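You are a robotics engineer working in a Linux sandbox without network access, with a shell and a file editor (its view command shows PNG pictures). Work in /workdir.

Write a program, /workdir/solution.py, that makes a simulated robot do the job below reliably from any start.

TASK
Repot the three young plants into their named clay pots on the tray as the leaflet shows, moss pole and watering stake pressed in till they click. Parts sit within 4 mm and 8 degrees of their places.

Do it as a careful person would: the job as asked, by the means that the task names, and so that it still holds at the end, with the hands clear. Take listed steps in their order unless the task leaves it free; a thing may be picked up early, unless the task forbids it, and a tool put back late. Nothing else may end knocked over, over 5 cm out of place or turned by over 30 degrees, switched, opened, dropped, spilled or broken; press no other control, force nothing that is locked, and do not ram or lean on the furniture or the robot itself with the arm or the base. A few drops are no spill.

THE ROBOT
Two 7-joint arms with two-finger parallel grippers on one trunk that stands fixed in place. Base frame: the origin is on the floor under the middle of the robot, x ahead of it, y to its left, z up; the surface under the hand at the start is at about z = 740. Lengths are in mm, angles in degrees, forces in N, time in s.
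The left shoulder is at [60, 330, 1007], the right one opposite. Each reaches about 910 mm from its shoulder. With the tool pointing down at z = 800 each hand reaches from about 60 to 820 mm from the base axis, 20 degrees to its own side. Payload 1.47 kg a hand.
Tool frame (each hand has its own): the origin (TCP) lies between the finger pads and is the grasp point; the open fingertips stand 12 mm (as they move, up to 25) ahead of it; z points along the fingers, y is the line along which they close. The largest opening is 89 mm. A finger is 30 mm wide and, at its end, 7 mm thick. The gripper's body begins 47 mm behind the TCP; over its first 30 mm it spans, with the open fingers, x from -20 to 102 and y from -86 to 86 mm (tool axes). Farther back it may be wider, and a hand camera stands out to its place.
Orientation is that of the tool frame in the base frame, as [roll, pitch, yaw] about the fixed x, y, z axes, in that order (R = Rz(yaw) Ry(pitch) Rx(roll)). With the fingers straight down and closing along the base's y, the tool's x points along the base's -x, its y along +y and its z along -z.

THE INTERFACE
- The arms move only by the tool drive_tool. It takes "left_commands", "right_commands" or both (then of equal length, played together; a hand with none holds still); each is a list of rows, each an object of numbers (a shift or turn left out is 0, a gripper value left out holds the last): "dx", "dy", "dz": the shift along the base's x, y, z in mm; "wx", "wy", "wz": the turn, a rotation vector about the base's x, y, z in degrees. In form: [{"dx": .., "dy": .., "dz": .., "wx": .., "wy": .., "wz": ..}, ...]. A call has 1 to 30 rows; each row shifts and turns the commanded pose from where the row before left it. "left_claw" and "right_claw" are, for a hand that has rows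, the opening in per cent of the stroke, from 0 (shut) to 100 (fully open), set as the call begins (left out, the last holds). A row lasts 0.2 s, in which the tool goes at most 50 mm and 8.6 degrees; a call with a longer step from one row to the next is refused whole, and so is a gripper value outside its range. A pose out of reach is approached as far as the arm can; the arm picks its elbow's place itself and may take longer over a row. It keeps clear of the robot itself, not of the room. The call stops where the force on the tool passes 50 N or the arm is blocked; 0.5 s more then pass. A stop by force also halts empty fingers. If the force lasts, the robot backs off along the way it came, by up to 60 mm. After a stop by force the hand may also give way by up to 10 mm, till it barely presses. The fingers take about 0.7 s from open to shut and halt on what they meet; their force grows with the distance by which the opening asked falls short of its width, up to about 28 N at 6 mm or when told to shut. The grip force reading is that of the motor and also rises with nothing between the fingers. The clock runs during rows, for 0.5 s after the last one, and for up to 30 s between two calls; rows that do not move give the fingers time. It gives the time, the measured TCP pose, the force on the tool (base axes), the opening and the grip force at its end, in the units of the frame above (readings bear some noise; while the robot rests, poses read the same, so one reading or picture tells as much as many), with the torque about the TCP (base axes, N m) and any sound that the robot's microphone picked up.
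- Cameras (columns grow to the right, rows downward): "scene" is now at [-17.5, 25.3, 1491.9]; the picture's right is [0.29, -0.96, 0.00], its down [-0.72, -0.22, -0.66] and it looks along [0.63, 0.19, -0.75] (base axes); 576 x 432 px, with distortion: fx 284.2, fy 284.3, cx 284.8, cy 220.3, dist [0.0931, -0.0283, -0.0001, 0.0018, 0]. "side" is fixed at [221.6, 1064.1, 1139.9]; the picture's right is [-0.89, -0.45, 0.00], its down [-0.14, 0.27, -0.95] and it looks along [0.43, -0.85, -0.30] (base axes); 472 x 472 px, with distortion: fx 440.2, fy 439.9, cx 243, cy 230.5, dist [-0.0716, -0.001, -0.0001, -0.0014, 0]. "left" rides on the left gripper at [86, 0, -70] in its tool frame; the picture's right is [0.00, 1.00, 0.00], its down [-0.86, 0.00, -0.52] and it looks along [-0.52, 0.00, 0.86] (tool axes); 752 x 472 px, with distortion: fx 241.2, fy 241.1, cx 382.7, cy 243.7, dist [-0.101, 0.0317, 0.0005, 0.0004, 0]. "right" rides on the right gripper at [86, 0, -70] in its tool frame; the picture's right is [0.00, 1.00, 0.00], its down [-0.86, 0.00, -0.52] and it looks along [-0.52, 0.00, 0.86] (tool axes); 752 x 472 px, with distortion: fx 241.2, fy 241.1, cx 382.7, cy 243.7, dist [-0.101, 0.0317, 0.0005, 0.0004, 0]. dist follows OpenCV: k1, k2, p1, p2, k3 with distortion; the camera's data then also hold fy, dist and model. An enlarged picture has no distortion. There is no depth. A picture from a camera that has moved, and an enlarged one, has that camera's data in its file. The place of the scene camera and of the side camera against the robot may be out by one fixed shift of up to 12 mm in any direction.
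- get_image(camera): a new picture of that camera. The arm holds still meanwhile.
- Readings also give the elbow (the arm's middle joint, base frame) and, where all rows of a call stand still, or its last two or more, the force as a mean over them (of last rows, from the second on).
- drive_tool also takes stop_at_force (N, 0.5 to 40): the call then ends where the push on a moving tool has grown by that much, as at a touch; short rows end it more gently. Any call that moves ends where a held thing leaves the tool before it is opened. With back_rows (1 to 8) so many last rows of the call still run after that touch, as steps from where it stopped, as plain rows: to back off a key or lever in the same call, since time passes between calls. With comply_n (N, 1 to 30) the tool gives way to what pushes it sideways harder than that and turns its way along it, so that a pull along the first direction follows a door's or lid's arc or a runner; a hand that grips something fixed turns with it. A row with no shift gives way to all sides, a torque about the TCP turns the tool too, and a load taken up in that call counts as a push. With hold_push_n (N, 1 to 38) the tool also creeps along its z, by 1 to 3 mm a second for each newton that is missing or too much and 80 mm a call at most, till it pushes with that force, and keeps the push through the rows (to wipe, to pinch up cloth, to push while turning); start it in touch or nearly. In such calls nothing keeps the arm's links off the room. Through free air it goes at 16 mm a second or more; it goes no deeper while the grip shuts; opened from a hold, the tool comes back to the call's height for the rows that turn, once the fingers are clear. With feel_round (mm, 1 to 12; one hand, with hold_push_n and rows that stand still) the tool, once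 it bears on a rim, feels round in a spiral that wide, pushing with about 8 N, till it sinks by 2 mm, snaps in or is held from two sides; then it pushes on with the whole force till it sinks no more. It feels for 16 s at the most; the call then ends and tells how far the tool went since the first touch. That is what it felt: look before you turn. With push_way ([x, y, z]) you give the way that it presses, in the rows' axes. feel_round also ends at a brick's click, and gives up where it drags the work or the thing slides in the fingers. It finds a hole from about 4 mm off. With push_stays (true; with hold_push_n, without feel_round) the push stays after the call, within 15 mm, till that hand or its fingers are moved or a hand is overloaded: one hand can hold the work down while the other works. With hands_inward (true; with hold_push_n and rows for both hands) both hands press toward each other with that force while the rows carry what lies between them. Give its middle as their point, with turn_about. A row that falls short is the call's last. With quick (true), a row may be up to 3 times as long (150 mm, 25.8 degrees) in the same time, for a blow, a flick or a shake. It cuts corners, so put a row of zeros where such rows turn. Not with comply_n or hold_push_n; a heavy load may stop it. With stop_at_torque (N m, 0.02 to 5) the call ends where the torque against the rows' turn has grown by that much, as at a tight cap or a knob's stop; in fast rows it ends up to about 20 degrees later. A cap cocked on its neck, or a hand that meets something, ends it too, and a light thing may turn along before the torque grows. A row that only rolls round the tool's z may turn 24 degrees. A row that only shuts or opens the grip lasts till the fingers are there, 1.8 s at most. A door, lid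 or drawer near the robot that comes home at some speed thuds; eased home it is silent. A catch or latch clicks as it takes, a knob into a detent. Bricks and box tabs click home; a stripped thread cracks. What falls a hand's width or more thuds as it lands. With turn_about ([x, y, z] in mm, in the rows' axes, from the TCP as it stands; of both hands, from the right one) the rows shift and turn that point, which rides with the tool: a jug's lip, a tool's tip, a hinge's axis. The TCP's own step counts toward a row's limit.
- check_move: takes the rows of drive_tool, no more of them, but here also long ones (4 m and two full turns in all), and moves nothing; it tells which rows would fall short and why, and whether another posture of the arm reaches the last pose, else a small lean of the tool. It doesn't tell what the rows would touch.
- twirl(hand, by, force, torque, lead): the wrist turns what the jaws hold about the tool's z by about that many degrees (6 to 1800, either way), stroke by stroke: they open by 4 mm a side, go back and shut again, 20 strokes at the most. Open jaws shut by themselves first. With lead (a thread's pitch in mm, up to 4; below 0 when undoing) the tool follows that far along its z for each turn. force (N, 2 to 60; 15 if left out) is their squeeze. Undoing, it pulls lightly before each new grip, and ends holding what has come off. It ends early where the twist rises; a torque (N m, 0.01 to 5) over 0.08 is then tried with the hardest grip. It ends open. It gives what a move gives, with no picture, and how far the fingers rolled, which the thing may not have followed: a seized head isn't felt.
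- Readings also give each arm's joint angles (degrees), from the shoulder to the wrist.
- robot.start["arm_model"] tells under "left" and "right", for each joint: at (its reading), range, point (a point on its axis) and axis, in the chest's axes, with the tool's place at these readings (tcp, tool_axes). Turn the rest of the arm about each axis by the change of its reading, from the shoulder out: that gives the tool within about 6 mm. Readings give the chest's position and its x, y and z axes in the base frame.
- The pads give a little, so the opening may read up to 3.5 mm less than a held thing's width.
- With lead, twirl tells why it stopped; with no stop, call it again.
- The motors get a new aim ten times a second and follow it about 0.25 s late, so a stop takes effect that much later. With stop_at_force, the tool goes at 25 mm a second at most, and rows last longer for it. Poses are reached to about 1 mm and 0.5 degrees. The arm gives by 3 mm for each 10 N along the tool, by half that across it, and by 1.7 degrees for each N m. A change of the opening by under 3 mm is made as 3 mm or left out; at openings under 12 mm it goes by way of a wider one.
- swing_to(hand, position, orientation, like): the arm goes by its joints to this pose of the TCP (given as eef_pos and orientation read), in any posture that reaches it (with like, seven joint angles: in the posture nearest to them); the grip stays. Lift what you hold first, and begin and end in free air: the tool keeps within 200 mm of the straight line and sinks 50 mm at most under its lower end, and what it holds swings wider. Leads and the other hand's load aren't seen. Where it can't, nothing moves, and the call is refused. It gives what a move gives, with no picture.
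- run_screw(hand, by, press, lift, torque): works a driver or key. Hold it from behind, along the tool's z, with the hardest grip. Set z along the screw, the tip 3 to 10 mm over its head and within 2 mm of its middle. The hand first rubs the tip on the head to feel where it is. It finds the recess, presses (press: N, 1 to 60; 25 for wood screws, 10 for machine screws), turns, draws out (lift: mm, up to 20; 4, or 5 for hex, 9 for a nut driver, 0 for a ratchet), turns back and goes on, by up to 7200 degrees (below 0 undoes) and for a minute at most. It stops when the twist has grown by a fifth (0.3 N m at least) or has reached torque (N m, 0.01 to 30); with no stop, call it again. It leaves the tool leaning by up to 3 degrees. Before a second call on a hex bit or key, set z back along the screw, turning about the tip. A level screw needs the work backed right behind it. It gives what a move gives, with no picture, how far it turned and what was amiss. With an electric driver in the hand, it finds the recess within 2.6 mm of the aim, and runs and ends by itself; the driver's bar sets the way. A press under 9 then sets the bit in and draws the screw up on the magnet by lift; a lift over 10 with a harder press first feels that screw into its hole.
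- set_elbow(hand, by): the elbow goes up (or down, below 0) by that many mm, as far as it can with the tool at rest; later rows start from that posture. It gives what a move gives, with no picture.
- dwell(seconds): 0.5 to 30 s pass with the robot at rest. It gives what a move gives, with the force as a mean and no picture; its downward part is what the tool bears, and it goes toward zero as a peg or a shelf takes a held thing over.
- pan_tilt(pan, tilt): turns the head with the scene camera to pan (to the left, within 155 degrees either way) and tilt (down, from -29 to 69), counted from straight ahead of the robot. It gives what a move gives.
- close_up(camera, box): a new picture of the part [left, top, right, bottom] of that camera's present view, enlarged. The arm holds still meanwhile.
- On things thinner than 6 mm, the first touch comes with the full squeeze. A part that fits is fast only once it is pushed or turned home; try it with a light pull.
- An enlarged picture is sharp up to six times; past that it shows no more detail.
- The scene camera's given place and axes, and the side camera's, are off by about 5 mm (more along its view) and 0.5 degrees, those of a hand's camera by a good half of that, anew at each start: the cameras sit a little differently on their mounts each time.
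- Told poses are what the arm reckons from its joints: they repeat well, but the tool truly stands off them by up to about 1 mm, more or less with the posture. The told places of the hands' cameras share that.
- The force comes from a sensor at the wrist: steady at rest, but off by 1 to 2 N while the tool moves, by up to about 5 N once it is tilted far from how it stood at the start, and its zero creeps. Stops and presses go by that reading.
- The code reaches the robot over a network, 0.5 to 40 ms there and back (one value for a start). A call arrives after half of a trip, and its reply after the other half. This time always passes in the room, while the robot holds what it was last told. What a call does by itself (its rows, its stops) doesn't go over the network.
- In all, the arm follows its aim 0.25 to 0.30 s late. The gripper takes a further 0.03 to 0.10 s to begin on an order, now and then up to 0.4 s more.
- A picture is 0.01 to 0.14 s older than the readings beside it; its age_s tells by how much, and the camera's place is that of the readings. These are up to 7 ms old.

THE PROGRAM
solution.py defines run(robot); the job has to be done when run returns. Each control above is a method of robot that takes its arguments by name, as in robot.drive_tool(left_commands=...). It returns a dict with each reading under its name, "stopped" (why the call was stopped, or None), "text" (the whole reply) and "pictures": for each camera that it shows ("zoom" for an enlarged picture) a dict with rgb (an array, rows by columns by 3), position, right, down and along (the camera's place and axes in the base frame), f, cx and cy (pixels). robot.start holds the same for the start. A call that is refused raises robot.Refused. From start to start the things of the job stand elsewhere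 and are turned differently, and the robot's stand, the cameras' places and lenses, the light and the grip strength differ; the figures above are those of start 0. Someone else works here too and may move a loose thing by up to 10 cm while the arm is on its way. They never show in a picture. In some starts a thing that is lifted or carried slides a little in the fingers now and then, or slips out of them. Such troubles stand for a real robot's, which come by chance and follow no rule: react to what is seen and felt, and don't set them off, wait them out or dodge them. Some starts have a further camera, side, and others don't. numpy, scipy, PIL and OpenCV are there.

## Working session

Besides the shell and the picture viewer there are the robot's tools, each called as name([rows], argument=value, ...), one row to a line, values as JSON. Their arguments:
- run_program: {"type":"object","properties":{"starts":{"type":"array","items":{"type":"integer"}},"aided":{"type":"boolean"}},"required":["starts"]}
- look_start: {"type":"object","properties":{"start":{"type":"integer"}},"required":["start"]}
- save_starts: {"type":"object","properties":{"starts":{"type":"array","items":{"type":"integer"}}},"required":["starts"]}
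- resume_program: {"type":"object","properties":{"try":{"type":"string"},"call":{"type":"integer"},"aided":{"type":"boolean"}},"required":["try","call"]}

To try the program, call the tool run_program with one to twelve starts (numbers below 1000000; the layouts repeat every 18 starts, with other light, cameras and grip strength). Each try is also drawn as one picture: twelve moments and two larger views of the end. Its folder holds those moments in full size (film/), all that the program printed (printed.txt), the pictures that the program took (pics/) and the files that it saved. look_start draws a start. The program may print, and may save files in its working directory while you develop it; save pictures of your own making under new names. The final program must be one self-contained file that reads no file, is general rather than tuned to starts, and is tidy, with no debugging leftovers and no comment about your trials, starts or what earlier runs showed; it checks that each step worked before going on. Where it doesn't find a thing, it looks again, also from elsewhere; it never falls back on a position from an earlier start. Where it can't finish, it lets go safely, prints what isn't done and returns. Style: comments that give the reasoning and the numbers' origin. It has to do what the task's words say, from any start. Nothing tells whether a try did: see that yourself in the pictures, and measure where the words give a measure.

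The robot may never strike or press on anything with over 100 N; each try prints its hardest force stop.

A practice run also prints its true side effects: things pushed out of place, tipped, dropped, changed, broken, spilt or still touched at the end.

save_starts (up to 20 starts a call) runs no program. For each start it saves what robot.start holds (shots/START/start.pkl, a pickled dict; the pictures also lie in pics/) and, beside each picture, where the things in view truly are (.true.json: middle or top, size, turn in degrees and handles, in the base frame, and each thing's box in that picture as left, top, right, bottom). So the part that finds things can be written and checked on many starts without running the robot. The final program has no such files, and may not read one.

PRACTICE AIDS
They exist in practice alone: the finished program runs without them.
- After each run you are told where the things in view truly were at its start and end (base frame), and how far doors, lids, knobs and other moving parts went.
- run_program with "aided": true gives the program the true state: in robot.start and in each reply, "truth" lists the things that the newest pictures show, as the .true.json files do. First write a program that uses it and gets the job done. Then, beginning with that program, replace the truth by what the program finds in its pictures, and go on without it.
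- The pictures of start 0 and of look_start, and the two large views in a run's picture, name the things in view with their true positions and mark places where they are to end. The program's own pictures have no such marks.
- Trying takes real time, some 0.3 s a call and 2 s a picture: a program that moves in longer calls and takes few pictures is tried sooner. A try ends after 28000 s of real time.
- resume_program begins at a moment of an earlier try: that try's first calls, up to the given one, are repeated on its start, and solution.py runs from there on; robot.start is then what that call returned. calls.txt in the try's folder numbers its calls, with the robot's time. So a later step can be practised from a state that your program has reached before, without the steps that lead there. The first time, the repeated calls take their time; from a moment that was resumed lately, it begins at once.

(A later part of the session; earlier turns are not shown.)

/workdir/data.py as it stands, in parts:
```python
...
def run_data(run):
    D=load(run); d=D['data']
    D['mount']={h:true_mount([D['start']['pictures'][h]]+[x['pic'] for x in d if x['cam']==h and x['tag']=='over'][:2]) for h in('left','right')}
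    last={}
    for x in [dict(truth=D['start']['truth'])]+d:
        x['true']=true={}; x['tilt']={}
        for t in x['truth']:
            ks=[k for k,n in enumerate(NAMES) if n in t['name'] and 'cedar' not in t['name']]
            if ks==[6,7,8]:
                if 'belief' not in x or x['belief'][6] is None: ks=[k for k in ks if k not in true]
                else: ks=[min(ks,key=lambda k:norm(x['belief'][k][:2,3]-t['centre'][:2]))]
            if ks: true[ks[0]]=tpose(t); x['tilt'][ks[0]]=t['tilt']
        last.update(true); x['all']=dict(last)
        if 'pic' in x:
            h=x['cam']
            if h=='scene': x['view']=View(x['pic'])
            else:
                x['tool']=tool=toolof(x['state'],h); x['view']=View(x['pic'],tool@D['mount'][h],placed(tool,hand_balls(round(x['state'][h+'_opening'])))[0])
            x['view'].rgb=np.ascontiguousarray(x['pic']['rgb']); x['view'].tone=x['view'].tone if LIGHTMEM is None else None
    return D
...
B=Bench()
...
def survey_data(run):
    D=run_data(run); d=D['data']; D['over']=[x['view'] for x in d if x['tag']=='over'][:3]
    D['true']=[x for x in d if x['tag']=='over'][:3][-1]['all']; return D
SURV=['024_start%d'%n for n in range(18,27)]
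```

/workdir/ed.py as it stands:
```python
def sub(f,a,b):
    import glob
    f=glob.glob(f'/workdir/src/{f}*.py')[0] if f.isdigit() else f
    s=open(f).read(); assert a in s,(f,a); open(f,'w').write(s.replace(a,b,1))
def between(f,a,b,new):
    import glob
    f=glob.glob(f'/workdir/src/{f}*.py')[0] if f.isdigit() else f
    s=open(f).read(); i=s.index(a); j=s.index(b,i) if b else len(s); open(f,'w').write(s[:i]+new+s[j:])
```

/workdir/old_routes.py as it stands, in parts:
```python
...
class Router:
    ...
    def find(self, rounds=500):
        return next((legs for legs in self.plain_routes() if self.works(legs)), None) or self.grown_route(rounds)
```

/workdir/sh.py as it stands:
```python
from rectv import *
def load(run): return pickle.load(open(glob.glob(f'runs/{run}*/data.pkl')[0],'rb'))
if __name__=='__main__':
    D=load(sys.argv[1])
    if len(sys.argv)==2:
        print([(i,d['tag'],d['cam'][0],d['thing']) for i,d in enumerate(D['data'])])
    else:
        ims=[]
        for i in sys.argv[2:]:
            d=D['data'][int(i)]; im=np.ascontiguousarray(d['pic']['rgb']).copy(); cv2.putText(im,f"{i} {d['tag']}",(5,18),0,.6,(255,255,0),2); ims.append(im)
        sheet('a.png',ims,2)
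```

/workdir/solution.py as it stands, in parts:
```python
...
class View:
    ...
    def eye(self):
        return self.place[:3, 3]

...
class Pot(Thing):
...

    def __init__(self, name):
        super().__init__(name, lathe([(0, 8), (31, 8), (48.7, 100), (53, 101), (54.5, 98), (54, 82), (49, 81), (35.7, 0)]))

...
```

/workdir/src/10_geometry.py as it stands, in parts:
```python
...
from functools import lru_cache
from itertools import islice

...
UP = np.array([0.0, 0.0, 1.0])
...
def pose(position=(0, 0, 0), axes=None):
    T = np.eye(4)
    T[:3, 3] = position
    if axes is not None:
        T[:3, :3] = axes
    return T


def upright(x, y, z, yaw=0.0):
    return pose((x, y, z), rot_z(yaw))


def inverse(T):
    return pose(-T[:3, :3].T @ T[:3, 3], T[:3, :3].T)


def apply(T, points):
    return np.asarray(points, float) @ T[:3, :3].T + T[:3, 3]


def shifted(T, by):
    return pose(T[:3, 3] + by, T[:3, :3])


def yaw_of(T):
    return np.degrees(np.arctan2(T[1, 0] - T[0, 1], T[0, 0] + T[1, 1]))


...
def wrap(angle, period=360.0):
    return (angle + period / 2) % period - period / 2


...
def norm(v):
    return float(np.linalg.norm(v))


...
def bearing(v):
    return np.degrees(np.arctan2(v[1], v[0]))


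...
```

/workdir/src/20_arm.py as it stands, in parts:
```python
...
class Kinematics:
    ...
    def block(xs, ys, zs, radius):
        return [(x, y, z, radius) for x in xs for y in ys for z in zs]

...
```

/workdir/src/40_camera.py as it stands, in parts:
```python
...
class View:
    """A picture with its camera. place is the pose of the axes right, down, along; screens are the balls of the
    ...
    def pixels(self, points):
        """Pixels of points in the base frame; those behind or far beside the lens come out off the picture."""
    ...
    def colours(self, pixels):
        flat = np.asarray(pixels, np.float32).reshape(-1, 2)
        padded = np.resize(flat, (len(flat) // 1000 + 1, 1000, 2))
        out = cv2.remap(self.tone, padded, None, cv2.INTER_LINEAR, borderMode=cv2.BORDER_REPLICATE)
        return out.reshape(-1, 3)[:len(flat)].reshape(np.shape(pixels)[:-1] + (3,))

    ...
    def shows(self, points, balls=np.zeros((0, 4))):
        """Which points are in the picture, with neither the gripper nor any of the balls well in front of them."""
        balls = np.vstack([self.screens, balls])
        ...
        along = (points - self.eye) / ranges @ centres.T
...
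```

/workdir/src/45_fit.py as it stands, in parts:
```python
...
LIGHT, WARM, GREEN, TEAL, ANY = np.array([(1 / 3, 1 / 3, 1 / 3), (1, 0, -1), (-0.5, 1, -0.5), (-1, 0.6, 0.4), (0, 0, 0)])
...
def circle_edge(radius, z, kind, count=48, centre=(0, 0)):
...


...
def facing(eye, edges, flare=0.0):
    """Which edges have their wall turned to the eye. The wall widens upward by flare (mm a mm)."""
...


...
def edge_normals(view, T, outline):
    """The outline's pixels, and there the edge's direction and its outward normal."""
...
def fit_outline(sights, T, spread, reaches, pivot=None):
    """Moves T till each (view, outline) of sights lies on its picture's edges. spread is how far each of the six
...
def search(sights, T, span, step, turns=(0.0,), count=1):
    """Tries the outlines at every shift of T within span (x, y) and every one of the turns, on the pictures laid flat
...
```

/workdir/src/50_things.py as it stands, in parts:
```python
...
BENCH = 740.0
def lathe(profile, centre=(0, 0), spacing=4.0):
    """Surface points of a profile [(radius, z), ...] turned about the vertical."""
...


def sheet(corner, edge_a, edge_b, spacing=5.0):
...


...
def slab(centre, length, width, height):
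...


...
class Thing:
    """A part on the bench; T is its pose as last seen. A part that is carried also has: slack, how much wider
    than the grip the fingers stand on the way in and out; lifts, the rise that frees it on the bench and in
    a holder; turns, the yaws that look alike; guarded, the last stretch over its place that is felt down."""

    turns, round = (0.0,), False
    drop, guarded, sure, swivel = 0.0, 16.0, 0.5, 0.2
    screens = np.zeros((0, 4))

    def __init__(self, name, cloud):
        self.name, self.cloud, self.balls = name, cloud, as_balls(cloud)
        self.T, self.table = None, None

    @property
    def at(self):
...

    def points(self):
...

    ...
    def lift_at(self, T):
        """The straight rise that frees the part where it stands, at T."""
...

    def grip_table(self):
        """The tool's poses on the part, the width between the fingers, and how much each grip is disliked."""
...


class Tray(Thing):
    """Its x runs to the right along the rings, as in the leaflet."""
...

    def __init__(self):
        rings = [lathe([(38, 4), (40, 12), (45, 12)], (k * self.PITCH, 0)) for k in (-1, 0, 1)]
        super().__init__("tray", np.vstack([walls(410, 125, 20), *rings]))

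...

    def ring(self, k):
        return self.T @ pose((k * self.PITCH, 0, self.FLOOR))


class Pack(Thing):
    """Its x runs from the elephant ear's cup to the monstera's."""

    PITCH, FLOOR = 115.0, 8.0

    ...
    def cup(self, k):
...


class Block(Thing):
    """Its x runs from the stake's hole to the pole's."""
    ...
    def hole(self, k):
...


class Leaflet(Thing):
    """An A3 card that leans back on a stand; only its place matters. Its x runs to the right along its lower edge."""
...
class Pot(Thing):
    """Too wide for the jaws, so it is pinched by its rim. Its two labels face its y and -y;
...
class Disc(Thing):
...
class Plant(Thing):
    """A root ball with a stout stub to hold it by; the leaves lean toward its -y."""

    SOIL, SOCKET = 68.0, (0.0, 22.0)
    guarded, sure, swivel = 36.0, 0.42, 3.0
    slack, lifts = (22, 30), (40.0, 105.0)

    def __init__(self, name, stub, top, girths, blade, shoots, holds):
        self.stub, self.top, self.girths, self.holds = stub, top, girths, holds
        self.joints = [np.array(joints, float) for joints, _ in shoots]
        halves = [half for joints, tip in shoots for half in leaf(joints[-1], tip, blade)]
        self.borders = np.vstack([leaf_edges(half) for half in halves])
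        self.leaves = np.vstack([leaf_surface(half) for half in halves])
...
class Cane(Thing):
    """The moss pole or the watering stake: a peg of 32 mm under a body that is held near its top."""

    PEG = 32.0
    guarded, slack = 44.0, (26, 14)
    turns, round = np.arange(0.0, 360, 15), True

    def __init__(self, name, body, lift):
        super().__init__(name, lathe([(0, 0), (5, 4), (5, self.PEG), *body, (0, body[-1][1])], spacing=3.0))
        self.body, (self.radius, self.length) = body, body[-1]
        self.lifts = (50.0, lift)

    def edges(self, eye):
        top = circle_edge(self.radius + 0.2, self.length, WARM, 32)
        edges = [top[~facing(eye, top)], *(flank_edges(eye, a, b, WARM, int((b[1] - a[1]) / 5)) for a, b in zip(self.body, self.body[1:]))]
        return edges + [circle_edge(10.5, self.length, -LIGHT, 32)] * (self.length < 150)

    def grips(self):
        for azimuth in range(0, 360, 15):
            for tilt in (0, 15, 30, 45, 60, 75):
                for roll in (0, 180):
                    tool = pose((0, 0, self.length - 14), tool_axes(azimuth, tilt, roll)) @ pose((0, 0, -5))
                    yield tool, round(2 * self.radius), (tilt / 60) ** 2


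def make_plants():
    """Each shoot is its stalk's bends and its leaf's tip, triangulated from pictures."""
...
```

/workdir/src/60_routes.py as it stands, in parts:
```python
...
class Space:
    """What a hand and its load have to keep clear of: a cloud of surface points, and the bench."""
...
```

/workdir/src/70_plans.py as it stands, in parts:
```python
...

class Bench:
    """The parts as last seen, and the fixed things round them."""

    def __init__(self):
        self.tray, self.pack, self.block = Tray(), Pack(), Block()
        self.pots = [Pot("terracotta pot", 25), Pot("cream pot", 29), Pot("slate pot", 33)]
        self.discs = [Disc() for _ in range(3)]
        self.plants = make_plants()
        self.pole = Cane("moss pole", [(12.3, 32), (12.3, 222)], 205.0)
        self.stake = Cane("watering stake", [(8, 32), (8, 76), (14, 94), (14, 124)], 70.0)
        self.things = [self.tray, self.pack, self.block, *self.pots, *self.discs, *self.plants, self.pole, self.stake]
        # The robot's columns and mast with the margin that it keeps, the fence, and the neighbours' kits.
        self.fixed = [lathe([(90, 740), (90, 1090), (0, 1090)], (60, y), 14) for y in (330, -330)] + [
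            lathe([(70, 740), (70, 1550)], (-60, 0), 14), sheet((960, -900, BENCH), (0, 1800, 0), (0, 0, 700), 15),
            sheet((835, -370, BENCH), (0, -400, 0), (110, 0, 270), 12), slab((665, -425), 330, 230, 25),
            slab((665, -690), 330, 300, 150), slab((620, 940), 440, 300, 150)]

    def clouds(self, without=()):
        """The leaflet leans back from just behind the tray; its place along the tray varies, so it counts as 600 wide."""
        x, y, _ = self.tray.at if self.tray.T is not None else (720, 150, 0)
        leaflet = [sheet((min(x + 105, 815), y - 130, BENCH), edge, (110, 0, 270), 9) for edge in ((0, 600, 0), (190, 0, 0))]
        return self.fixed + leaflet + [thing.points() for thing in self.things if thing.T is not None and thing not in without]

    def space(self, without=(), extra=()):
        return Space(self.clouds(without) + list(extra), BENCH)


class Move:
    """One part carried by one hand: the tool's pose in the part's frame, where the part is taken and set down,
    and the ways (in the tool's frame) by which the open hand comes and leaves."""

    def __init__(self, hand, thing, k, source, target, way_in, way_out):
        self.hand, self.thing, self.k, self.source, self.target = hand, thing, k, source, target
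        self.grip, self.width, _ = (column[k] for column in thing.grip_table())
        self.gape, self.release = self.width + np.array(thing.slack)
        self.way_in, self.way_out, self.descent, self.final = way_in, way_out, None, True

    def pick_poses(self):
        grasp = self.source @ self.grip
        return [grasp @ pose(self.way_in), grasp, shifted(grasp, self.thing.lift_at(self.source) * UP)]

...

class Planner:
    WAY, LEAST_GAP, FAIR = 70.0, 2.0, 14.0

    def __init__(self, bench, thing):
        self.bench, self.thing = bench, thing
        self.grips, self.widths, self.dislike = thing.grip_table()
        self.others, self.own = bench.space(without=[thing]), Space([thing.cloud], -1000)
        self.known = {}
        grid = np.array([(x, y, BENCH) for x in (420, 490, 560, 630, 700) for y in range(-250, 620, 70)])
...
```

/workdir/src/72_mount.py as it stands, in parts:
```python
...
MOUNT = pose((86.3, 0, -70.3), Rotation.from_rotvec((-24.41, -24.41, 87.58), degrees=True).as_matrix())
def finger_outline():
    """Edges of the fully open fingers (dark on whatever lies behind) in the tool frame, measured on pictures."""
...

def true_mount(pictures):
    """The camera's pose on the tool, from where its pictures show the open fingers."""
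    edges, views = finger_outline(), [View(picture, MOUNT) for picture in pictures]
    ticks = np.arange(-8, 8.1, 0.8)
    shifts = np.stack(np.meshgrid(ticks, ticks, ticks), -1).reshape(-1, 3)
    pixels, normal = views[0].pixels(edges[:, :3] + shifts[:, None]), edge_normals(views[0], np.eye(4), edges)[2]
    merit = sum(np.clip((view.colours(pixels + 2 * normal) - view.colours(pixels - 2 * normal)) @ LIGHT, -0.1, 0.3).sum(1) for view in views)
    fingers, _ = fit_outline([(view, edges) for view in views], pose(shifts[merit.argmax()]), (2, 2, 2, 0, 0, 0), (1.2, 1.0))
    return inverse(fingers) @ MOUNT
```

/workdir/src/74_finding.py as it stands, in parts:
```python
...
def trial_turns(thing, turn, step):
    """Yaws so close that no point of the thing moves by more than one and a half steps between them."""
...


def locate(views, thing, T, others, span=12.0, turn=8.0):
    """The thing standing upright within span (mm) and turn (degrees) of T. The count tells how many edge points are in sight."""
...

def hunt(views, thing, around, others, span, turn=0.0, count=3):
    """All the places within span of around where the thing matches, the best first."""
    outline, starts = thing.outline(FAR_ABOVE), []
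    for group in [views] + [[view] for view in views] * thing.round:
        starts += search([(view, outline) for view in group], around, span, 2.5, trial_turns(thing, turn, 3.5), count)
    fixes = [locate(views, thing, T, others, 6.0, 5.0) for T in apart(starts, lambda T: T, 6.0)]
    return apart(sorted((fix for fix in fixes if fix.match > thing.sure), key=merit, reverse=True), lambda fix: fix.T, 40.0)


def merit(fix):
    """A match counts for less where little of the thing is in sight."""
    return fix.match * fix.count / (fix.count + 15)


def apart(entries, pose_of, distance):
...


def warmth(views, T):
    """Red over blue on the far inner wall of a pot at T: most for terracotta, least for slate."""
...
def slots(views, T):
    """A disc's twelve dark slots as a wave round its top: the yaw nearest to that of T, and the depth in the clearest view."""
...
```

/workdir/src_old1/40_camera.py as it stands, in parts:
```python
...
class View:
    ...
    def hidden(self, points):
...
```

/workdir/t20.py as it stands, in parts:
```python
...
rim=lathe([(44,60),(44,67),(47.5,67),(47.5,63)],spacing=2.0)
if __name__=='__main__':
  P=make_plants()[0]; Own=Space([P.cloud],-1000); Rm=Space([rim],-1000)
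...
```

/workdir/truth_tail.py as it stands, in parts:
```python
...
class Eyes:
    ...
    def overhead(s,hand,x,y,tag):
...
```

```bash
cd /workdir && cp -r src src_old3 && python3 - <<'EOF'
from ed import *
between('70','class Bench:','class Planner:','''class Bench:
    """The parts as last seen, and the fixed things round them."""

    def __init__(self):
        self.tray, self.pack, self.block, self.leaflet = Tray(), Pack(), Block(), Leaflet()
        self.pots = [Pot("terracotta pot", 25), Pot("cream pot", 29), Pot("slate pot", 33)]
        self.discs = [Disc(f"drain disc for the {pot.name}") for pot in self.pots]
        self.plants = make_plants()
        self.canes = [Cane("moss pole", [(12.3, 32), (12.3, 222)], 205.0),
                      Cane("watering stake", [(8, 32), (8, 76), (14, 94), (14, 124)], 70.0)]
        self.things = [self.tray, self.pack, self.block, *self.pots, *self.discs, *self.plants, *self.canes, self.leaflet]
        # The robot's columns and mast with the margin that it keeps, the fence, and the neighbours' kits.
        self.fixed = [lathe([(90, 740), (90, 1090), (0, 1090)], (60, y), 14) for y in (330, -330)] + [
            lathe([(70, 740), (70, 1550)], (-60, 0), 14), sheet((945, -900, BENCH), (0, 1800, 0), (0, 0, 700), 15),
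            sheet((835, -370, BENCH), (0, -400, 0), (110, 0, 270), 12), slab((665, -425), 330, 230, 25),
            slab((665, -690), 330, 300, 150), slab((620, 940), 440, 300, 150)]

    def space(self, without=(), extra=()):
        parts = [thing.points() for thing in self.things if thing.T is not None and thing not in without]
        return Space(self.fixed + parts + list(extra), BENCH)

    def home(self, thing):
        """The part that takes the thing, and the thing's pose in it, as the leaflet shows."""
        if thing in self.pots:
            return self.tray, self.tray.ring(self.pots.index(thing) - 1)
        if thing in self.canes:
            plant = self.plants[2 * self.canes.index(thing)]
            return plant, plant.T @ pose((*Plant.SOCKET, Plant.SEAT))
        pot = self.pots[(self.discs + self.plants).index(thing) % 3]
        height = Pot.FLOOR + Disc.THICK * (thing in self.plants)
        return pot, upright(*pot.at + height * UP, yaw_of(self.tray.T) + 110 * (thing is self.plants[2]))

    def is_home(self, thing, distance=8.0, angle=12.0):
        """A disc's or cane's yaw is set as it is put in, and not judged afterward."""
        if any(part.T is None for part in (thing, self.tray, *self.pots)) or thing in self.canes and any(p.T is None for p in self.plants):
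            return False
        place = self.home(thing)[1]
        turn = wrap(yaw_of(thing.T) - yaw_of(place), 360 / len(thing.turns))
        return norm(thing.at - place[:3, 3]) < distance and (len(thing.turns) > 2 or abs(turn) < angle)


class Move:
    """One part carried by one hand: the tool's pose in the part's frame, where the part is taken and set down,
    and the ways (in the tool's frame) by which the open hand comes and leaves. A final move takes it home."""

    def __init__(self, hand, thing, k, source, target, way_in, way_out):
        self.hand, self.thing, self.k, self.source, self.target = hand, thing, k, source, target
        self.grip, self.width, _ = (column[k] for column in thing.grip_table())
        self.gape, self.release = self.width + np.array(thing.slack)
        self.way_in, self.way_out, self.descent, self.final = way_in, way_out, None, True

    def pick_poses(self):
        grasp = self.source @ self.grip
        return [grasp @ pose(self.way_in), grasp, shifted(grasp, self.thing.lift_at(self.source) * UP)]

    def put_poses(self):
        seat = self.target @ self.grip
        return [shifted(seat, self.thing.lift_at(self.target) * UP), seat, seat @ pose(self.way_out)]


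''')
sub('50','''    def __init__(self):
        super().__init__("drain disc", lathe(''','''    def __init__(self, name):
        super().__init__(name, lathe(''')
sub('50','''    SOIL, SOCKET = 68.0, (0.0, 22.0)
    guarded, sure, swivel = 36.0, 0.42, 3.0''','''    SOCKET, SEAT = (0.0, 22.0), 40.0
    guarded, entry, sure, swivel = 36.0, 16.0, 0.42, 3.0''')
sub('50','''    a holder; turns, the yaws that look alike; guarded, the last stretch over its place that is felt down."""''',
'''    a holder; turns, the yaws that look alike; guarded, the height over its place from which it is aimed; entry, the
    height at which it is past all that it could land on; drop, how far it has to fall. sure is the match from which
    it counts as seen, swivel how many degrees it may well turn in the fingers."""''')
sub('50','''    drop, guarded, sure, swivel = 0.0, 16.0, 0.5, 0.2''','''    drop, guarded, entry, sure, swivel = 0.0, 16.0, 3.5, 0.5, 0.2''')
sub('50','''    guarded, slack = 44.0, (26, 14)''','''    guarded, entry, slack = 44.0, 22.0, (26, 14)''')
sub('72','''def true_mount(pictures):
    """The camera's pose on the tool, from where its pictures show the open fingers."""
    edges, views = finger_outline(), [View(picture, MOUNT) for picture in pictures]''','''def true_mount(picture):
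    """The camera's pose on the tool, from where its picture shows the open fingers."""
    edges, view = finger_outline(), View(picture, MOUNT)''')
between('72','    pixels, normal = views[0]','    return inverse(fingers)','''    pixels, normal = view.pixels(edges[:, :3] + shifts[:, None]), edge_normals(view, np.eye(4), edges)[2]
    score = np.clip((view.colours(pixels + 2 * normal) - view.colours(pixels - 2 * normal)) @ LIGHT, -0.1, 0.3).sum(1)
    fingers, _ = fit_outline([(view, edges)], pose(shifts[score.argmax()]), (2, 2, 2, 0, 0, 0), (1.2, 1.0))
''')
sub('data.py',"true_mount([D['start']['pictures'][h]]+[x['pic'] for x in d if x['cam']==h and x['tag']=='over'][:2])","true_mount(D['start']['pictures'][h])")
between('74','def hunt(','def merit(','''def hunt(views, thing, others, around, span, turn=0.0, count=3, known=()):
    """All the places within span of around where the thing matches, the best first. Those in known are always tried."""
    outline, starts = thing.outline(FAR_ABOVE), [T for T in known if T is not None]
    for group in [views] + [[view] for view in views] * thing.round:
        starts += search([(view, outline) for view in group], around, span, 2.5, trial_turns(thing, turn, 3.5), count)
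    fixes = [locate(views, thing, T, others, 6.0, 5.0) for T in apart(starts, lambda T: T, 6.0)]
    return apart(sorted((fix for fix in fixes if fix.match > thing.sure), key=merit, reverse=True), lambda fix: fix.T, 40.0)


''')
open('src/76_survey.py','w').write('''

class Survey:
    """Finds every part afresh in pictures from overhead. What stands as it did keeps its pose, which was taken from closer."""

    MIDDLE, SPAN = upright(610, 150, BENCH), (310, 570)

    def __init__(self, views, bench):
        self.views, self.bench = views, bench
        self.old = {thing: thing.T for thing in bench.things}

    def others(self, thing):
        """Parts of the same kind are left out: at their old places they would hide the very thing that is sought."""
        return [other for other in self.bench.things if type(other) is not type(thing)]

    def near(self, thing, T, guess):
        """Within what fits from overhead are off by: 6 mm, and 12 degrees for a plant, 2 for the long parts."""
        period, angle = (360, 12) if isinstance(thing, Plant) else (180, 180 if thing.round else 2)
        return guess is not None and norm((T - guess)[:3, 3]) < 6.5 and abs(wrap(yaw_of(T) - yaw_of(guess), period)) < angle

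    def take(self, thing, T, *guesses):
        thing.T = None if T is None else next((guess for guess in (self.old[thing], *guesses) if self.near(thing, T, guess)), T)

    def find_one(self, thing, around, span, turn, count=3):
        fixes = hunt(self.views, thing, self.others(thing), around, span, turn, count, [self.old[thing]])
        self.take(thing, fixes[0].T if fixes else None)

    def find_pots(self):
        pots = self.bench.pots
        fixes = hunt(self.views, pots[0], self.others(pots[0]), self.MIDDLE, self.SPAN, 0, 5, [pot.T for pot in pots])[:3]
        fixes.sort(key=lambda fix: -warmth(self.views, fix.T))
        for k, pot in enumerate(pots):
            self.take(pot, fixes[k].T if len(fixes) == 3 else None)

    def stand_on_tray(self, thing):
        on_tray = np.all(np.abs(apply(inverse(self.bench.tray.T), thing.at)[:2]) < (200, 60))
        self.take(thing, upright(*thing.at[:2], BENCH + Tray.FLOOR * on_tray, yaw_of(thing.T)))

    def find_among(self, things, holders):
        """Each thing is tried where it was, at its home and in the holders; the best matches are served first.
        A plant that is in none of these may have been turned there, or stand anywhere on the bench."""
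        places = {thing: [T for T in (self.old[thing], self.bench.home(thing)[1], *holders) if T is not None] for thing in things}
        found = {}
        for turn in (12, 180):
            trials = []
            for thing in things:
                if thing not in found:
                    fixes = [locate(self.views, thing, T, self.others(thing), 10, turn) for T in places[thing]]
                    if turn == 180 and not thing.round:
                        fixes += hunt(self.views, thing, self.others(thing), self.MIDDLE, self.SPAN, turn)
                    trials += [(thing, fix) for fix in fixes if fix.match > thing.sure]
            for thing, fix in sorted(trials, key=lambda trial: -merit(trial[1])):
                if thing not in found and all(norm((fix.T - T)[:2, 3]) > 30 for T in found.values()):
                    found[thing] = fix.T
        for thing in things:
            self.take(thing, found.get(thing), *places[thing])

    def is_disc(self, fix):
        return fix.match > 0.6 and slots(self.views, fix.T)[1] > 0.02

    def find_discs(self):
        """A disc that was put into a pot is taken to be there while the pot's floor is hidden. The others are shared
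        out from left to right."""
        discs, loose = self.bench.discs, []
        others = self.others(discs[0])
        for disc in discs:
            fix, old = locate(self.views, disc, self.bench.home(disc)[1], others, 5), self.old[disc]
            if self.is_disc(fix) or fix.count < 60 and old is not None and old[2, 3] > BENCH + 7:
                self.take(disc, self.bench.home(disc)[1])
            else:
                loose.append(disc)
        fixes = hunt(self.views, discs[0], others, self.MIDDLE, self.SPAN, 0, 6, [disc.T for disc in loose]) if loose else []
        poses = [upright(*fix.T[:3, 3], slots(self.views, fix.T)[0]) for fix in fixes
                 if self.is_disc(fix) and all(norm((fix.T - pot.T)[:2, 3]) > 40 for pot in self.bench.pots)][:len(loose)]
        for disc, T in zip(loose, sorted(poses, key=lambda T: -T[1, 3]) + [None] * 3):
            self.take(disc, T)
            if T is not None:
                self.stand_on_tray(disc)

    def missing(self):
        """Does the search, and gives the parts that it didn't find. Later stages need the earlier ones."""
        bench = self.bench
        self.find_pots()
        self.find_one(bench.pack, upright(650, -100, BENCH), (250, 330), 90)
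        self.find_one(bench.block, self.MIDDLE, self.SPAN, 90, 6)
        self.find_one(bench.tray, upright(700, 150, BENCH, -90), (200, 350), 35)
        self.find_one(bench.leaflet, upright(840, 300, BENCH, -90), (80, 250), 20)
        missing = [thing for thing in (*bench.pots, bench.pack, bench.block, bench.tray, bench.leaflet) if thing.T is None]
        if missing:
            return missing
        for pot in bench.pots:
            self.stand_on_tray(pot)
        self.find_among(bench.plants, [bench.pack.cup(k) @ upright(0, 0, 0, turn) for k in (-1, 0, 1) for turn in (0, 180)])
        if all(plant.T is not None for plant in bench.plants):
            self.find_among(bench.canes, [bench.block.hole(k) for k in (-1, 1)])
        self.find_discs()
        return [thing for thing in bench.things if thing.T is None]
''')
EOF
cat > t38.py <<'EOF'
from data import *
def report(B,tr):
    o=[]
    for k,t in enumerate(B.things[:14]):
        if t.T is None: o.append('%d:NONE'%k); continue
        if k==2: T0=upright(*(tr[12]+tr[13])[:2,3]/2,740,bearing((tr[12]-tr[13])[:3,3])) if tr[12][2,3]<760 else None
        elif k==1: T0=tr[10]@pose((0,0,-8)) if tr[10][2,3]<750 else None
        elif k in(6,7,8): T0=min((tr[j] for j in(6,7,8) if j in tr),key=lambda T:norm((T-t.T)[:3,3]))
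        else: T0=tr[k]
        if T0 is None: continue
        y=wrap(yaw_of(t.T)-yaw_of(T0),30 if k in(6,7,8) else 180 if k<3 else 360)*(k in(6,7,8) or not t.round)
        o.append('%d:%.0f/%.0f'%(k,norm((t.T-T0)[:3,3]),abs(y)))
    return ' '.join(o)
if __name__=='__main__':
  for r in SURV:
    D=survey_data(r); B=Bench(); t0=time.time(); m=Survey(D['over'],B).missing()
    print(r[-2:],[t.name for t in m],report(B,D['true']),round(time.time()-t0))
EOF
timeout 550 python3 t38.py 2>&1 | cut -c1-190
```

```text
18 [] 0:1/0 1:3/1 2:2/0 3:6/0 4:3/0 5:2/0 6:3/1 7:3/1 8:2/0 9:2/1 10:3/1 11:3/1 12:2/0 13:2/0 13
19 [] 0:3/0 1:4/0 2:4/1 3:3/0 4:1/0 5:1/0 6:2/0 7:2/0 8:2/0 9:3/0 10:4/0 11:3/0 12:4/0 13:4/0 12
20 [] 0:2/0 1:3/1 2:1/0 3:2/0 4:1/0 5:1/0 6:1/0 7:1/1 8:2/0 9:3/1 10:3/1 11:1/1 12:1/0 13:1/0 13
21 [] 0:1/0 1:5/1 2:2/1 3:2/0 4:3/0 5:2/0 6:2/1 7:1/1 8:1/0 9:3/1 10:5/1 11:4/1 12:2/0 13:2/0 13
22 [] 0:1/0 1:2/0 2:3/0 3:2/0 4:2/0 5:1/0 6:1/0 7:2/0 8:2/0 9:3/0 10:2/0 11:4/0 12:3/0 13:2/0 13
23 [] 0:1/0 1:4/0 2:0/0 3:3/0 4:1/0 5:1/0 6:0/1 7:1/1 8:1/0 9:4/0 10:4/0 11:3/0 12:0/0 13:0/0 12
24 [] 0:2/0 1:5/0 2:2/0 3:3/0 4:3/0 5:2/0 6:2/0 7:2/0 8:3/0 9:3/0 10:5/0 11:4/0 12:2/0 13:2/0 13
25 [] 0:4/0 1:4/0 2:3/3 3:4/0 4:4/0 5:3/0 6:4/0 7:3/0 8:3/1 9:3/0 10:4/0 11:1/0 12:2/0 13:5/0 12
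26 [] 0:1/0 1:4/0 2:2/0 3:1/0 4:1/0 5:2/0 6:2/0 7:2/0 8:2/0 9:4/0 10:4/0 11:4/0 12:2/0 13:2/0 12
```

```bash
cd /workdir && cat > t39.py <<'EOF'
from t38 import *
D=survey_data(SURV[0]); B=Bench(); Survey(D['over'],B).missing(); print(B.pots[0].at,D['true'][3][:3,3])
for r in RUNS:
    if r.endswith('1'): continue
    D=run_data(r); ov=[x for x in D['data'] if x['tag']=='over']
    B=Bench(); m=Survey([x['view'] for x in ov[:3]],B).missing(); print(r,'first',[t.name for t in m],report(B,ov[2]['all']))
    V=[x['view'] for x in ov[-3:]]; tr=ov[-1]['all']
    for k in range(3,14): B.things[k].T=tr[k]
    for d in B.discs: d.T=B.home(d)[1]
    old=[t.T for t in B.things]
    t0=time.time(); m=Survey(V,B).missing(); print(' final, beliefs',[t.name for t in m],'moved',[k for k,t in enumerate(B.things) if t.T is None or not np.allclose(t.T,old[k])],[B.is_home(t) for t in B.things[3:14]].count(True),round(time.time()-t0))
    print('   pots',[(round(f.match,2),f.count,round(warmth(V,f.T),2)) for f in [locate(V,p,p.T,B.things[6:]) for p in B.pots]],'tray',locate(V,B.tray,B.tray.T,B.things,6,2)[1:])
    print('   rest',[(round(f.match,2),f.count) for f in [locate(V,p,p.T,[t for t in B.things if type(t)!=type(p)]) for p in B.things[6:14]+[B.pack,B.block]]])
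    for t in B.things[:1]+B.things[3:14]: t.T=shifted(t.T,(-30,60,0))
    m=Survey(V,B).missing(); print(' final, tray moved',[t.name for t in m],report(B,tr),[B.is_home(t) for t in B.things[3:14]].count(True))
EOF
timeout 550 python3 t39.py 2>&1 | cut -c1-190
```

```text
[723.03 583.67 740.  ] [717. 583. 740.]
023_start0 first [] 0:2/0 1:1/0 2:2/1 3:1/0 4:1/0 5:1/0 6:1/0 7:2/0 8:2/0 9:2/0 10:1/0 11:2/0 12:2/0 13:2/0
 final, beliefs [] moved [] 11 11
   pots [(0.98, 232, np.float64(0.52)), (0.97, 333, np.float64(0.29)), (0.99, 294, np.float64(0.23))] tray (0.7795253148506646, 301)
   rest [(0.0, 2), (0.0, 3), (0.0, 3), (0.59, 503), (0.67, 710), (0.79, 514), (0.85, 206), (0.89, 175), (0.78, 322), (0.98, 167)]
 final, tray moved [] 0:3/0 3:1/0 4:1/0 5:1/0 6:1/12 7:1/1 8:0/1 9:3/2 10:2/1 11:2/0 12:3/0 13:2/0 8
023_start3 first [] 0:3/0 1:3/1 2:4/0 3:2/0 4:2/0 5:1/0 6:2/1 7:4/0 8:3/0 9:3/1 10:3/1 11:3/1 12:4/0 13:4/0
 final, beliefs [] moved [] 11 12
   pots [(0.9, 244, np.float64(0.54)), (0.85, 314, np.float64(0.28)), (0.93, 306, np.float64(0.21))] tray (0.7402839404501788, 278)
   rest [(0.0, 6), (0.0, 9), (0.0, 4), (0.69, 438), (0.6, 694), (0.73, 461), (0.85, 248), (0.8, 229), (0.82, 256), (0.92, 192)]
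 final, tray moved [] 0:4/0 3:8/0 4:6/0 5:5/0 6:7/0 7:6/0 8:3/1 9:1/2 10:3/0 11:3/1 12:2/0 13:2/0 7
023_start5 first [] 0:2/0 1:5/0 2:2/1 3:2/0 4:2/0 5:1/0 6:1/1 7:1/1 8:2/0 9:5/0 10:5/0 11:4/0 12:1/0 13:2/0
 final, beliefs [] moved [] 11 13
   pots [(0.98, 231, np.float64(0.51)), (0.93, 343, np.float64(0.25)), (0.98, 288, np.float64(0.15))] tray (0.7459542201814197, 280)
   rest [(0.0, 3), (0.0, 3), (0.0, 3), (0.62, 493), (0.64, 735), (0.82, 502), (0.84, 212), (0.93, 165), (0.78, 307), (0.9, 145)]
 final, tray moved [] 0:1/0 3:3/0 4:3/0 5:3/0 6:3/1 7:3/2 8:4/0 9:4/0 10:1/0 11:3/0 12:5/0 13:3/0 8
```

```bash
cd /workdir && cat > t40.py <<'EOF'
from t38 import *
def warmth2(views, T, r, z, far, others):
    wall, tones = circle_edge(r, z, WARM), []
    for view in views:
        points = apply(T, wall[~facing(apply(inverse(T), view.eye), wall, -0.1) if far else slice(None), :3])
        tones += list(view.colours(view.pixels(points[view.shows(points)])) @ WARM)
    return round(float(np.median(tones)),2)
for r in RUNS+SURV[:5]:
    if r.endswith('t1'): continue
    D=run_data(r); ov=[x for x in D['data'] if x['tag']=='over']
    for o in (ov[:3],ov[-3:])[:1+(r in RUNS)]:
        V=[x['view'] for x in o]; tr=o[-1]['all']; Ts=[locate(V,B.pots[0],tr[k],[],6).T for k in(3,4,5)]
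        print(r,[[warmth2(V,T,*a,[]) for T in Ts] for a in((47,91,1),(48,96,1),(51.7,101,0))])
EOF
timeout 550 python3 t40.py 2>&1 | cut -c1-190
```

```text
023_start0 [[0.84, 0.32, 0.11], [0.76, 0.26, 0.15], [0.42, 0.11, 0.17]]
023_start0 [[0.52, 0.3, 0.23], [0.56, 0.28, 0.25], [0.4, 0.23, 0.18]]
023_start3 [[0.88, 0.31, 0.09], [0.82, 0.3, 0.11], [0.45, 0.2, 0.16]]
023_start3 [[0.54, 0.28, 0.2], [0.52, 0.29, 0.22], [0.46, 0.21, 0.2]]
023_start5 [[0.8, 0.23, 0.07], [0.7, 0.22, 0.1], [0.38, 0.12, 0.11]]
023_start5 [[0.51, 0.24, 0.16], [0.54, 0.23, 0.14], [0.36, 0.18, 0.14]]
024_start18 [[0.79, 0.24, 0.04], [0.74, 0.23, 0.09], [0.36, 0.11, 0.11]]
024_start19 [[0.83, 0.28, 0.06], [0.77, 0.26, 0.11], [0.43, 0.16, 0.13]]
024_start20 [[0.79, 0.24, 0.06], [0.73, 0.23, 0.09], [0.38, 0.13, 0.12]]
024_start21 [[0.89, 0.29, 0.12], [0.76, 0.28, 0.15], [0.43, 0.18, 0.18]]
024_start22 [[0.87, 0.31, 0.1], [0.81, 0.29, 0.14], [0.41, 0.12, 0.16]]
```

```bash
cd /workdir && python3 - <<'EOF'
from ed import *
sub('10','from itertools import islice','from itertools import islice, permutations')
sub('50','''    def ring(self, k):
        return self.T @ pose((k * self.PITCH, 0, self.FLOOR))
''','''    def ring(self, k):
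        return self.T @ pose((k * self.PITCH, 0, self.FLOOR))

    @staticmethod
    def bears(T, point):
        """Whether the point is over the floor of a tray at T."""
        return bool(np.all(np.abs(apply(inverse(T), point)[:2]) < (200, 60)))
''')
between('76','    def near(','    def take(','''    def near(self, thing, T, guess):
        """Within what fits from overhead are off by: 6.5 mm, 10 among the leaves on the tray, and 12 degrees for a plant,
        2 for the long parts."""
        period, angle = (360, 12) if isinstance(thing, Plant) else (180, 180 if thing.round else 2)
        distance = 10 if thing in self.riders else 6.5
        return guess is not None and norm((T - guess)[:3, 3]) < distance and abs(wrap(yaw_of(T) - yaw_of(guess), period)) < angle

''')
sub('76','''        self.old = {thing: thing.T for thing in bench.things}
''','''        self.old = {thing: thing.T for thing in bench.things}
        self.riders = [thing for thing in bench.things if thing.T is not None and bench.tray.T is not None
                       and thing is not bench.tray and Tray.bears(bench.tray.T, thing.at)]
''')
between('76','    def find_pots(','    def find_among(','''    def grounded(self, T):
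        return upright(*T[:2, 3], BENCH + Tray.FLOOR * Tray.bears(self.bench.tray.T, T[:3, 3]), yaw_of(T))

    def name_pots(self):
        """A pot that stands where one stood is that one; the rest go by their colours."""
        pots = self.bench.pots
        places = sorted((self.grounded(pot.T) for pot in pots), key=lambda T: -warmth(self.views, T))
        order = max(permutations(places), key=lambda order: sum(self.near(pot, T, self.old[pot]) for pot, T in zip(pots, order)))
        for pot, T in zip(pots, order):
            self.take(pot, T)

''')
between('76','        poses = [upright(*fix.T[:3, 3], slots','        self.find_one(bench.pack','''        poses = [self.grounded(upright(*fix.T[:3, 3], slots(self.views, fix.T)[0])) for fix in fixes
                 if self.is_disc(fix) and all(norm((fix.T - pot.T)[:2, 3]) > 40 for pot in self.bench.pots)][:len(loose)]
        for disc, T in zip(loose, sorted(poses, key=lambda T: -T[1, 3]) + [None] * 3):
            self.take(disc, T)

    def missing(self):
        """Does the search, and gives the parts that it didn't find. Later stages need the earlier ones."""
        bench, pots = self.bench, self.bench.pots
        fixes = hunt(self.views, pots[0], self.others(pots[0]), self.MIDDLE, self.SPAN, 0, 5, [pot.T for pot in pots])
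        for pot, T in zip(pots, [fix.T for fix in fixes] + [None] * 3):
            pot.T = T
''')
sub('76','''        for pot in bench.pots:
            self.stand_on_tray(pot)
''','''        for thing in self.riders:
            self.old[thing] = bench.tray.T @ inverse(self.old[bench.tray]) @ self.old[thing]
        self.name_pots()
''')
sub('76','(*bench.pots, bench.pack','(*pots, bench.pack')
EOF
cat src/76_survey.py | sed -n 1,200p >/dev/null; timeout 550 python3 t39.py 2>&1 | grep -v '^   ' | cut -c1-190
```

```text
[723.03 583.67 740.  ] [717. 583. 740.]
023_start0 first [] 0:2/0 1:1/0 2:2/1 3:1/0 4:1/0 5:1/0 6:1/0 7:2/0 8:2/0 9:2/0 10:1/0 11:2/0 12:2/0 13:2/0
 final, beliefs [] moved [] 11 12
 final, tray moved [] 0:3/0 3:2/0 4:2/0 5:2/0 6:3/12 7:2/1 8:3/1 9:2/0 10:2/0 11:2/0 12:2/0 13:2/0 11
023_start3 first [] 0:3/0 1:3/1 2:4/0 3:2/0 4:2/0 5:1/0 6:2/1 7:4/0 8:3/0 9:3/1 10:3/1 11:3/1 12:4/0 13:4/0
 final, beliefs [] moved [] 11 12
 final, tray moved [] 0:4/0 3:3/0 4:3/0 5:3/0 6:4/0 7:3/0 8:6/1 9:3/0 10:3/0 11:3/0 12:3/0 13:3/0 11
023_start5 first [] 0:2/0 1:5/0 2:2/1 3:2/0 4:2/0 5:1/0 6:1/1 7:1/1 8:2/0 9:5/0 10:5/0 11:4/0 12:1/0 13:2/0
 final, beliefs [] moved [] 11 13
 final, tray moved [] 0:1/0 3:2/0 4:3/0 5:3/0 6:3/1 7:3/2 8:3/0 9:2/0 10:3/0 11:3/0 12:3/0 13:3/0 11
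```

```bash
cd /workdir && timeout 550 python3 t35.py 3 4 5 6 7 8 12 13 2>&1 | cut -c1-170
```

```text
0  10 k3    0/10  | 0,0,0>0,0,0 t0/0.2 y0 q0.9 | 0,0,0>1,0,-1 t0/0.4 y0 q0.9 
0  16 k4   32/10t | 0,-1,1>1,0,1 t0/0.2 y0 q0.8 | 0,-2,1>0,-1,1 t1/0.1 y0 q0.8 
0  22 k5  135/10  | 0,0,0>1,0,0 t0/0.1 y0 q0.8 | -1,0,6>0,0,0 t0/0.3 y0 q0.9 
0  28 k6    0/7t | 0,0,0>-1,-1,0 t0/0.0 y0 q0.9 | 0,0,-1>0,-1,2 t0/0.4 y0 q1.0 
0  34 k7   28/7t | 0,0,0>0,0,0 t0/0.0 y0 q1.0 | 0,0,0>0,1,2 t1/0.6 y0 q1.0 
0  40 k8    1/8t | 0,0,0>0,0,0 t0/0.0 y0 q1.0 | -1,-1,0>0,-1,2 t0/0.3 y0 q1.0 
0  96 k12  119/45t | 1,0,0>1,0,-3 t0/0.0 y0 q0.9 | 1,0,0>1,1,-1 t0/0.5 y0 q1.0 | 0,0,0>0,1,-3 t1/0.4 y0 q0.7 
0 104 k13  104/15t | 0,0,0>-1,0,-1 t0/0.1 y0 q0.8 | 0,0,0>-1,1,0 t0/0.4 y0 q0.9 | 0,-1,0>0,0,0 t0/0.2 y0 q0.9 
1  10 k3   76/10  | 1,0,0>0,0,1 t0/0.1 y0 q0.9 | 2,0,0>1,0,0 t1/0.2 y0 q1.0 
1  16 k4  -58/10  | 0,1,0>0,0,1 t0/0.2 y0 q0.8 | 1,1,0>1,0,0 t1/0.1 y0 q0.8 
1  22 k5  163/10t | -1,1,1>0,1,1 t0/0.2 y0 q0.9 | 1,1,0>0,0,-1 t0/0.1 y0 q0.9 
3  10 k3   59/10  | 1,0,0>0,1,2 t0/0.1 y0 q1.0 | 1,0,0>1,1,1 t1/0.2 y0 q1.0 
3  16 k4   91/10  | 1,0,0>1,0,1 t0/0.2 y0 q0.8 | 1,0,1>1,0,1 t0/0.3 y0 q0.7 
3  22 k5  162/10t | 0,2,0>-1,1,1 t0/0.2 y0 q0.8 | 1,3,0>0,2,1 t0/0.5 y0 q0.9 
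3  28 k8   -2/7  | 0,0,0>0,1,1 t1/0.0 y0 q0.9 | 0,0,0>0,1,1 t0/0.5 y0 q0.9 
3  34 k6   90/15t | 0,0,0>1,0,2 t0/0.0 y0 q1.0 | -1,0,0>0,0,2 t0/0.2 y0 q0.9 
3  40 k7  119/16t | 0,1,0>0,1,1 t0/0.0 y0 q0.9 | -1,1,0>0,2,2 t0/0.4 y0 q1.0 
3  96 k12   74/45t | 0,0,0>1,0,-1 t0/0.0 y0 q1.0 | -1,0,0>0,0,-2 t0/0.4 y0 q1.0 | 0,0,-1>0,0,-3 t0/0.2 y0 q1.0 
3 104 k13   74/30t | 0,0,0>1,0,1 t0/0.0 y0 q0.7 | 0,0,1>1,0,2 t0/0.1 y0 q0.8 | 0,0,0>1,0,1 t0/0.1 y0 q0.7 
5  10 k3    0/10t | 0,0,0>1,1,1 t0/0.1 y0 q1.0 | 0,0,0>1,0,0 t0/0.2 y0 q0.9 
5  16 k4  135/10  | -1,0,1>0,0,1 t0/0.2 y0 q0.9 | 1,1,0>1,0,0 t0/0.1 y0 q0.9 
5  22 k5  -45/10  | -1,0,0>0,0,1 t0/0.2 y0 q0.8 | 1,1,0>1,0,0 t0/0.5 y0 q0.9 
5  28 k6  134/0t | 0,0,0>1,1,0 t0/0.0 y0 q0.9 | 0,0,-1>1,1,0 t0/0.3 y0 q0.9 
5  34 k7 -149/16  | 0,0,0>1,1,0 t0/0.0 y0 q0.9 | 1,0,0>0,1,1 t0/0.3 y0 q0.7 
5  40 k8   -1/8t | 0,-1,0>0,0,1 t0/0.0 y0 q1.0 | 1,0,-1>1,1,0 t0/0.2 y0 q1.0 
5  96 k12  104/29t | 1,0,0>0,0,-4 t0/0.2 y0 q0.6 | 1,0,1>-1,0,-5 t0/0.4 y0 q0.8 | 1,-1,-1>-1,0,-5 t0/0.3 y0 q0.7 
5 104 k13   44/14t | 1,0,0>0,1,-1 t0/0.0 y0 q0.9 | 0,1,0>0,0,1 t0/0.4 y0 q0.9 | 1,0,0>0,0,0 t0/0.2 y0 q0.9 
```

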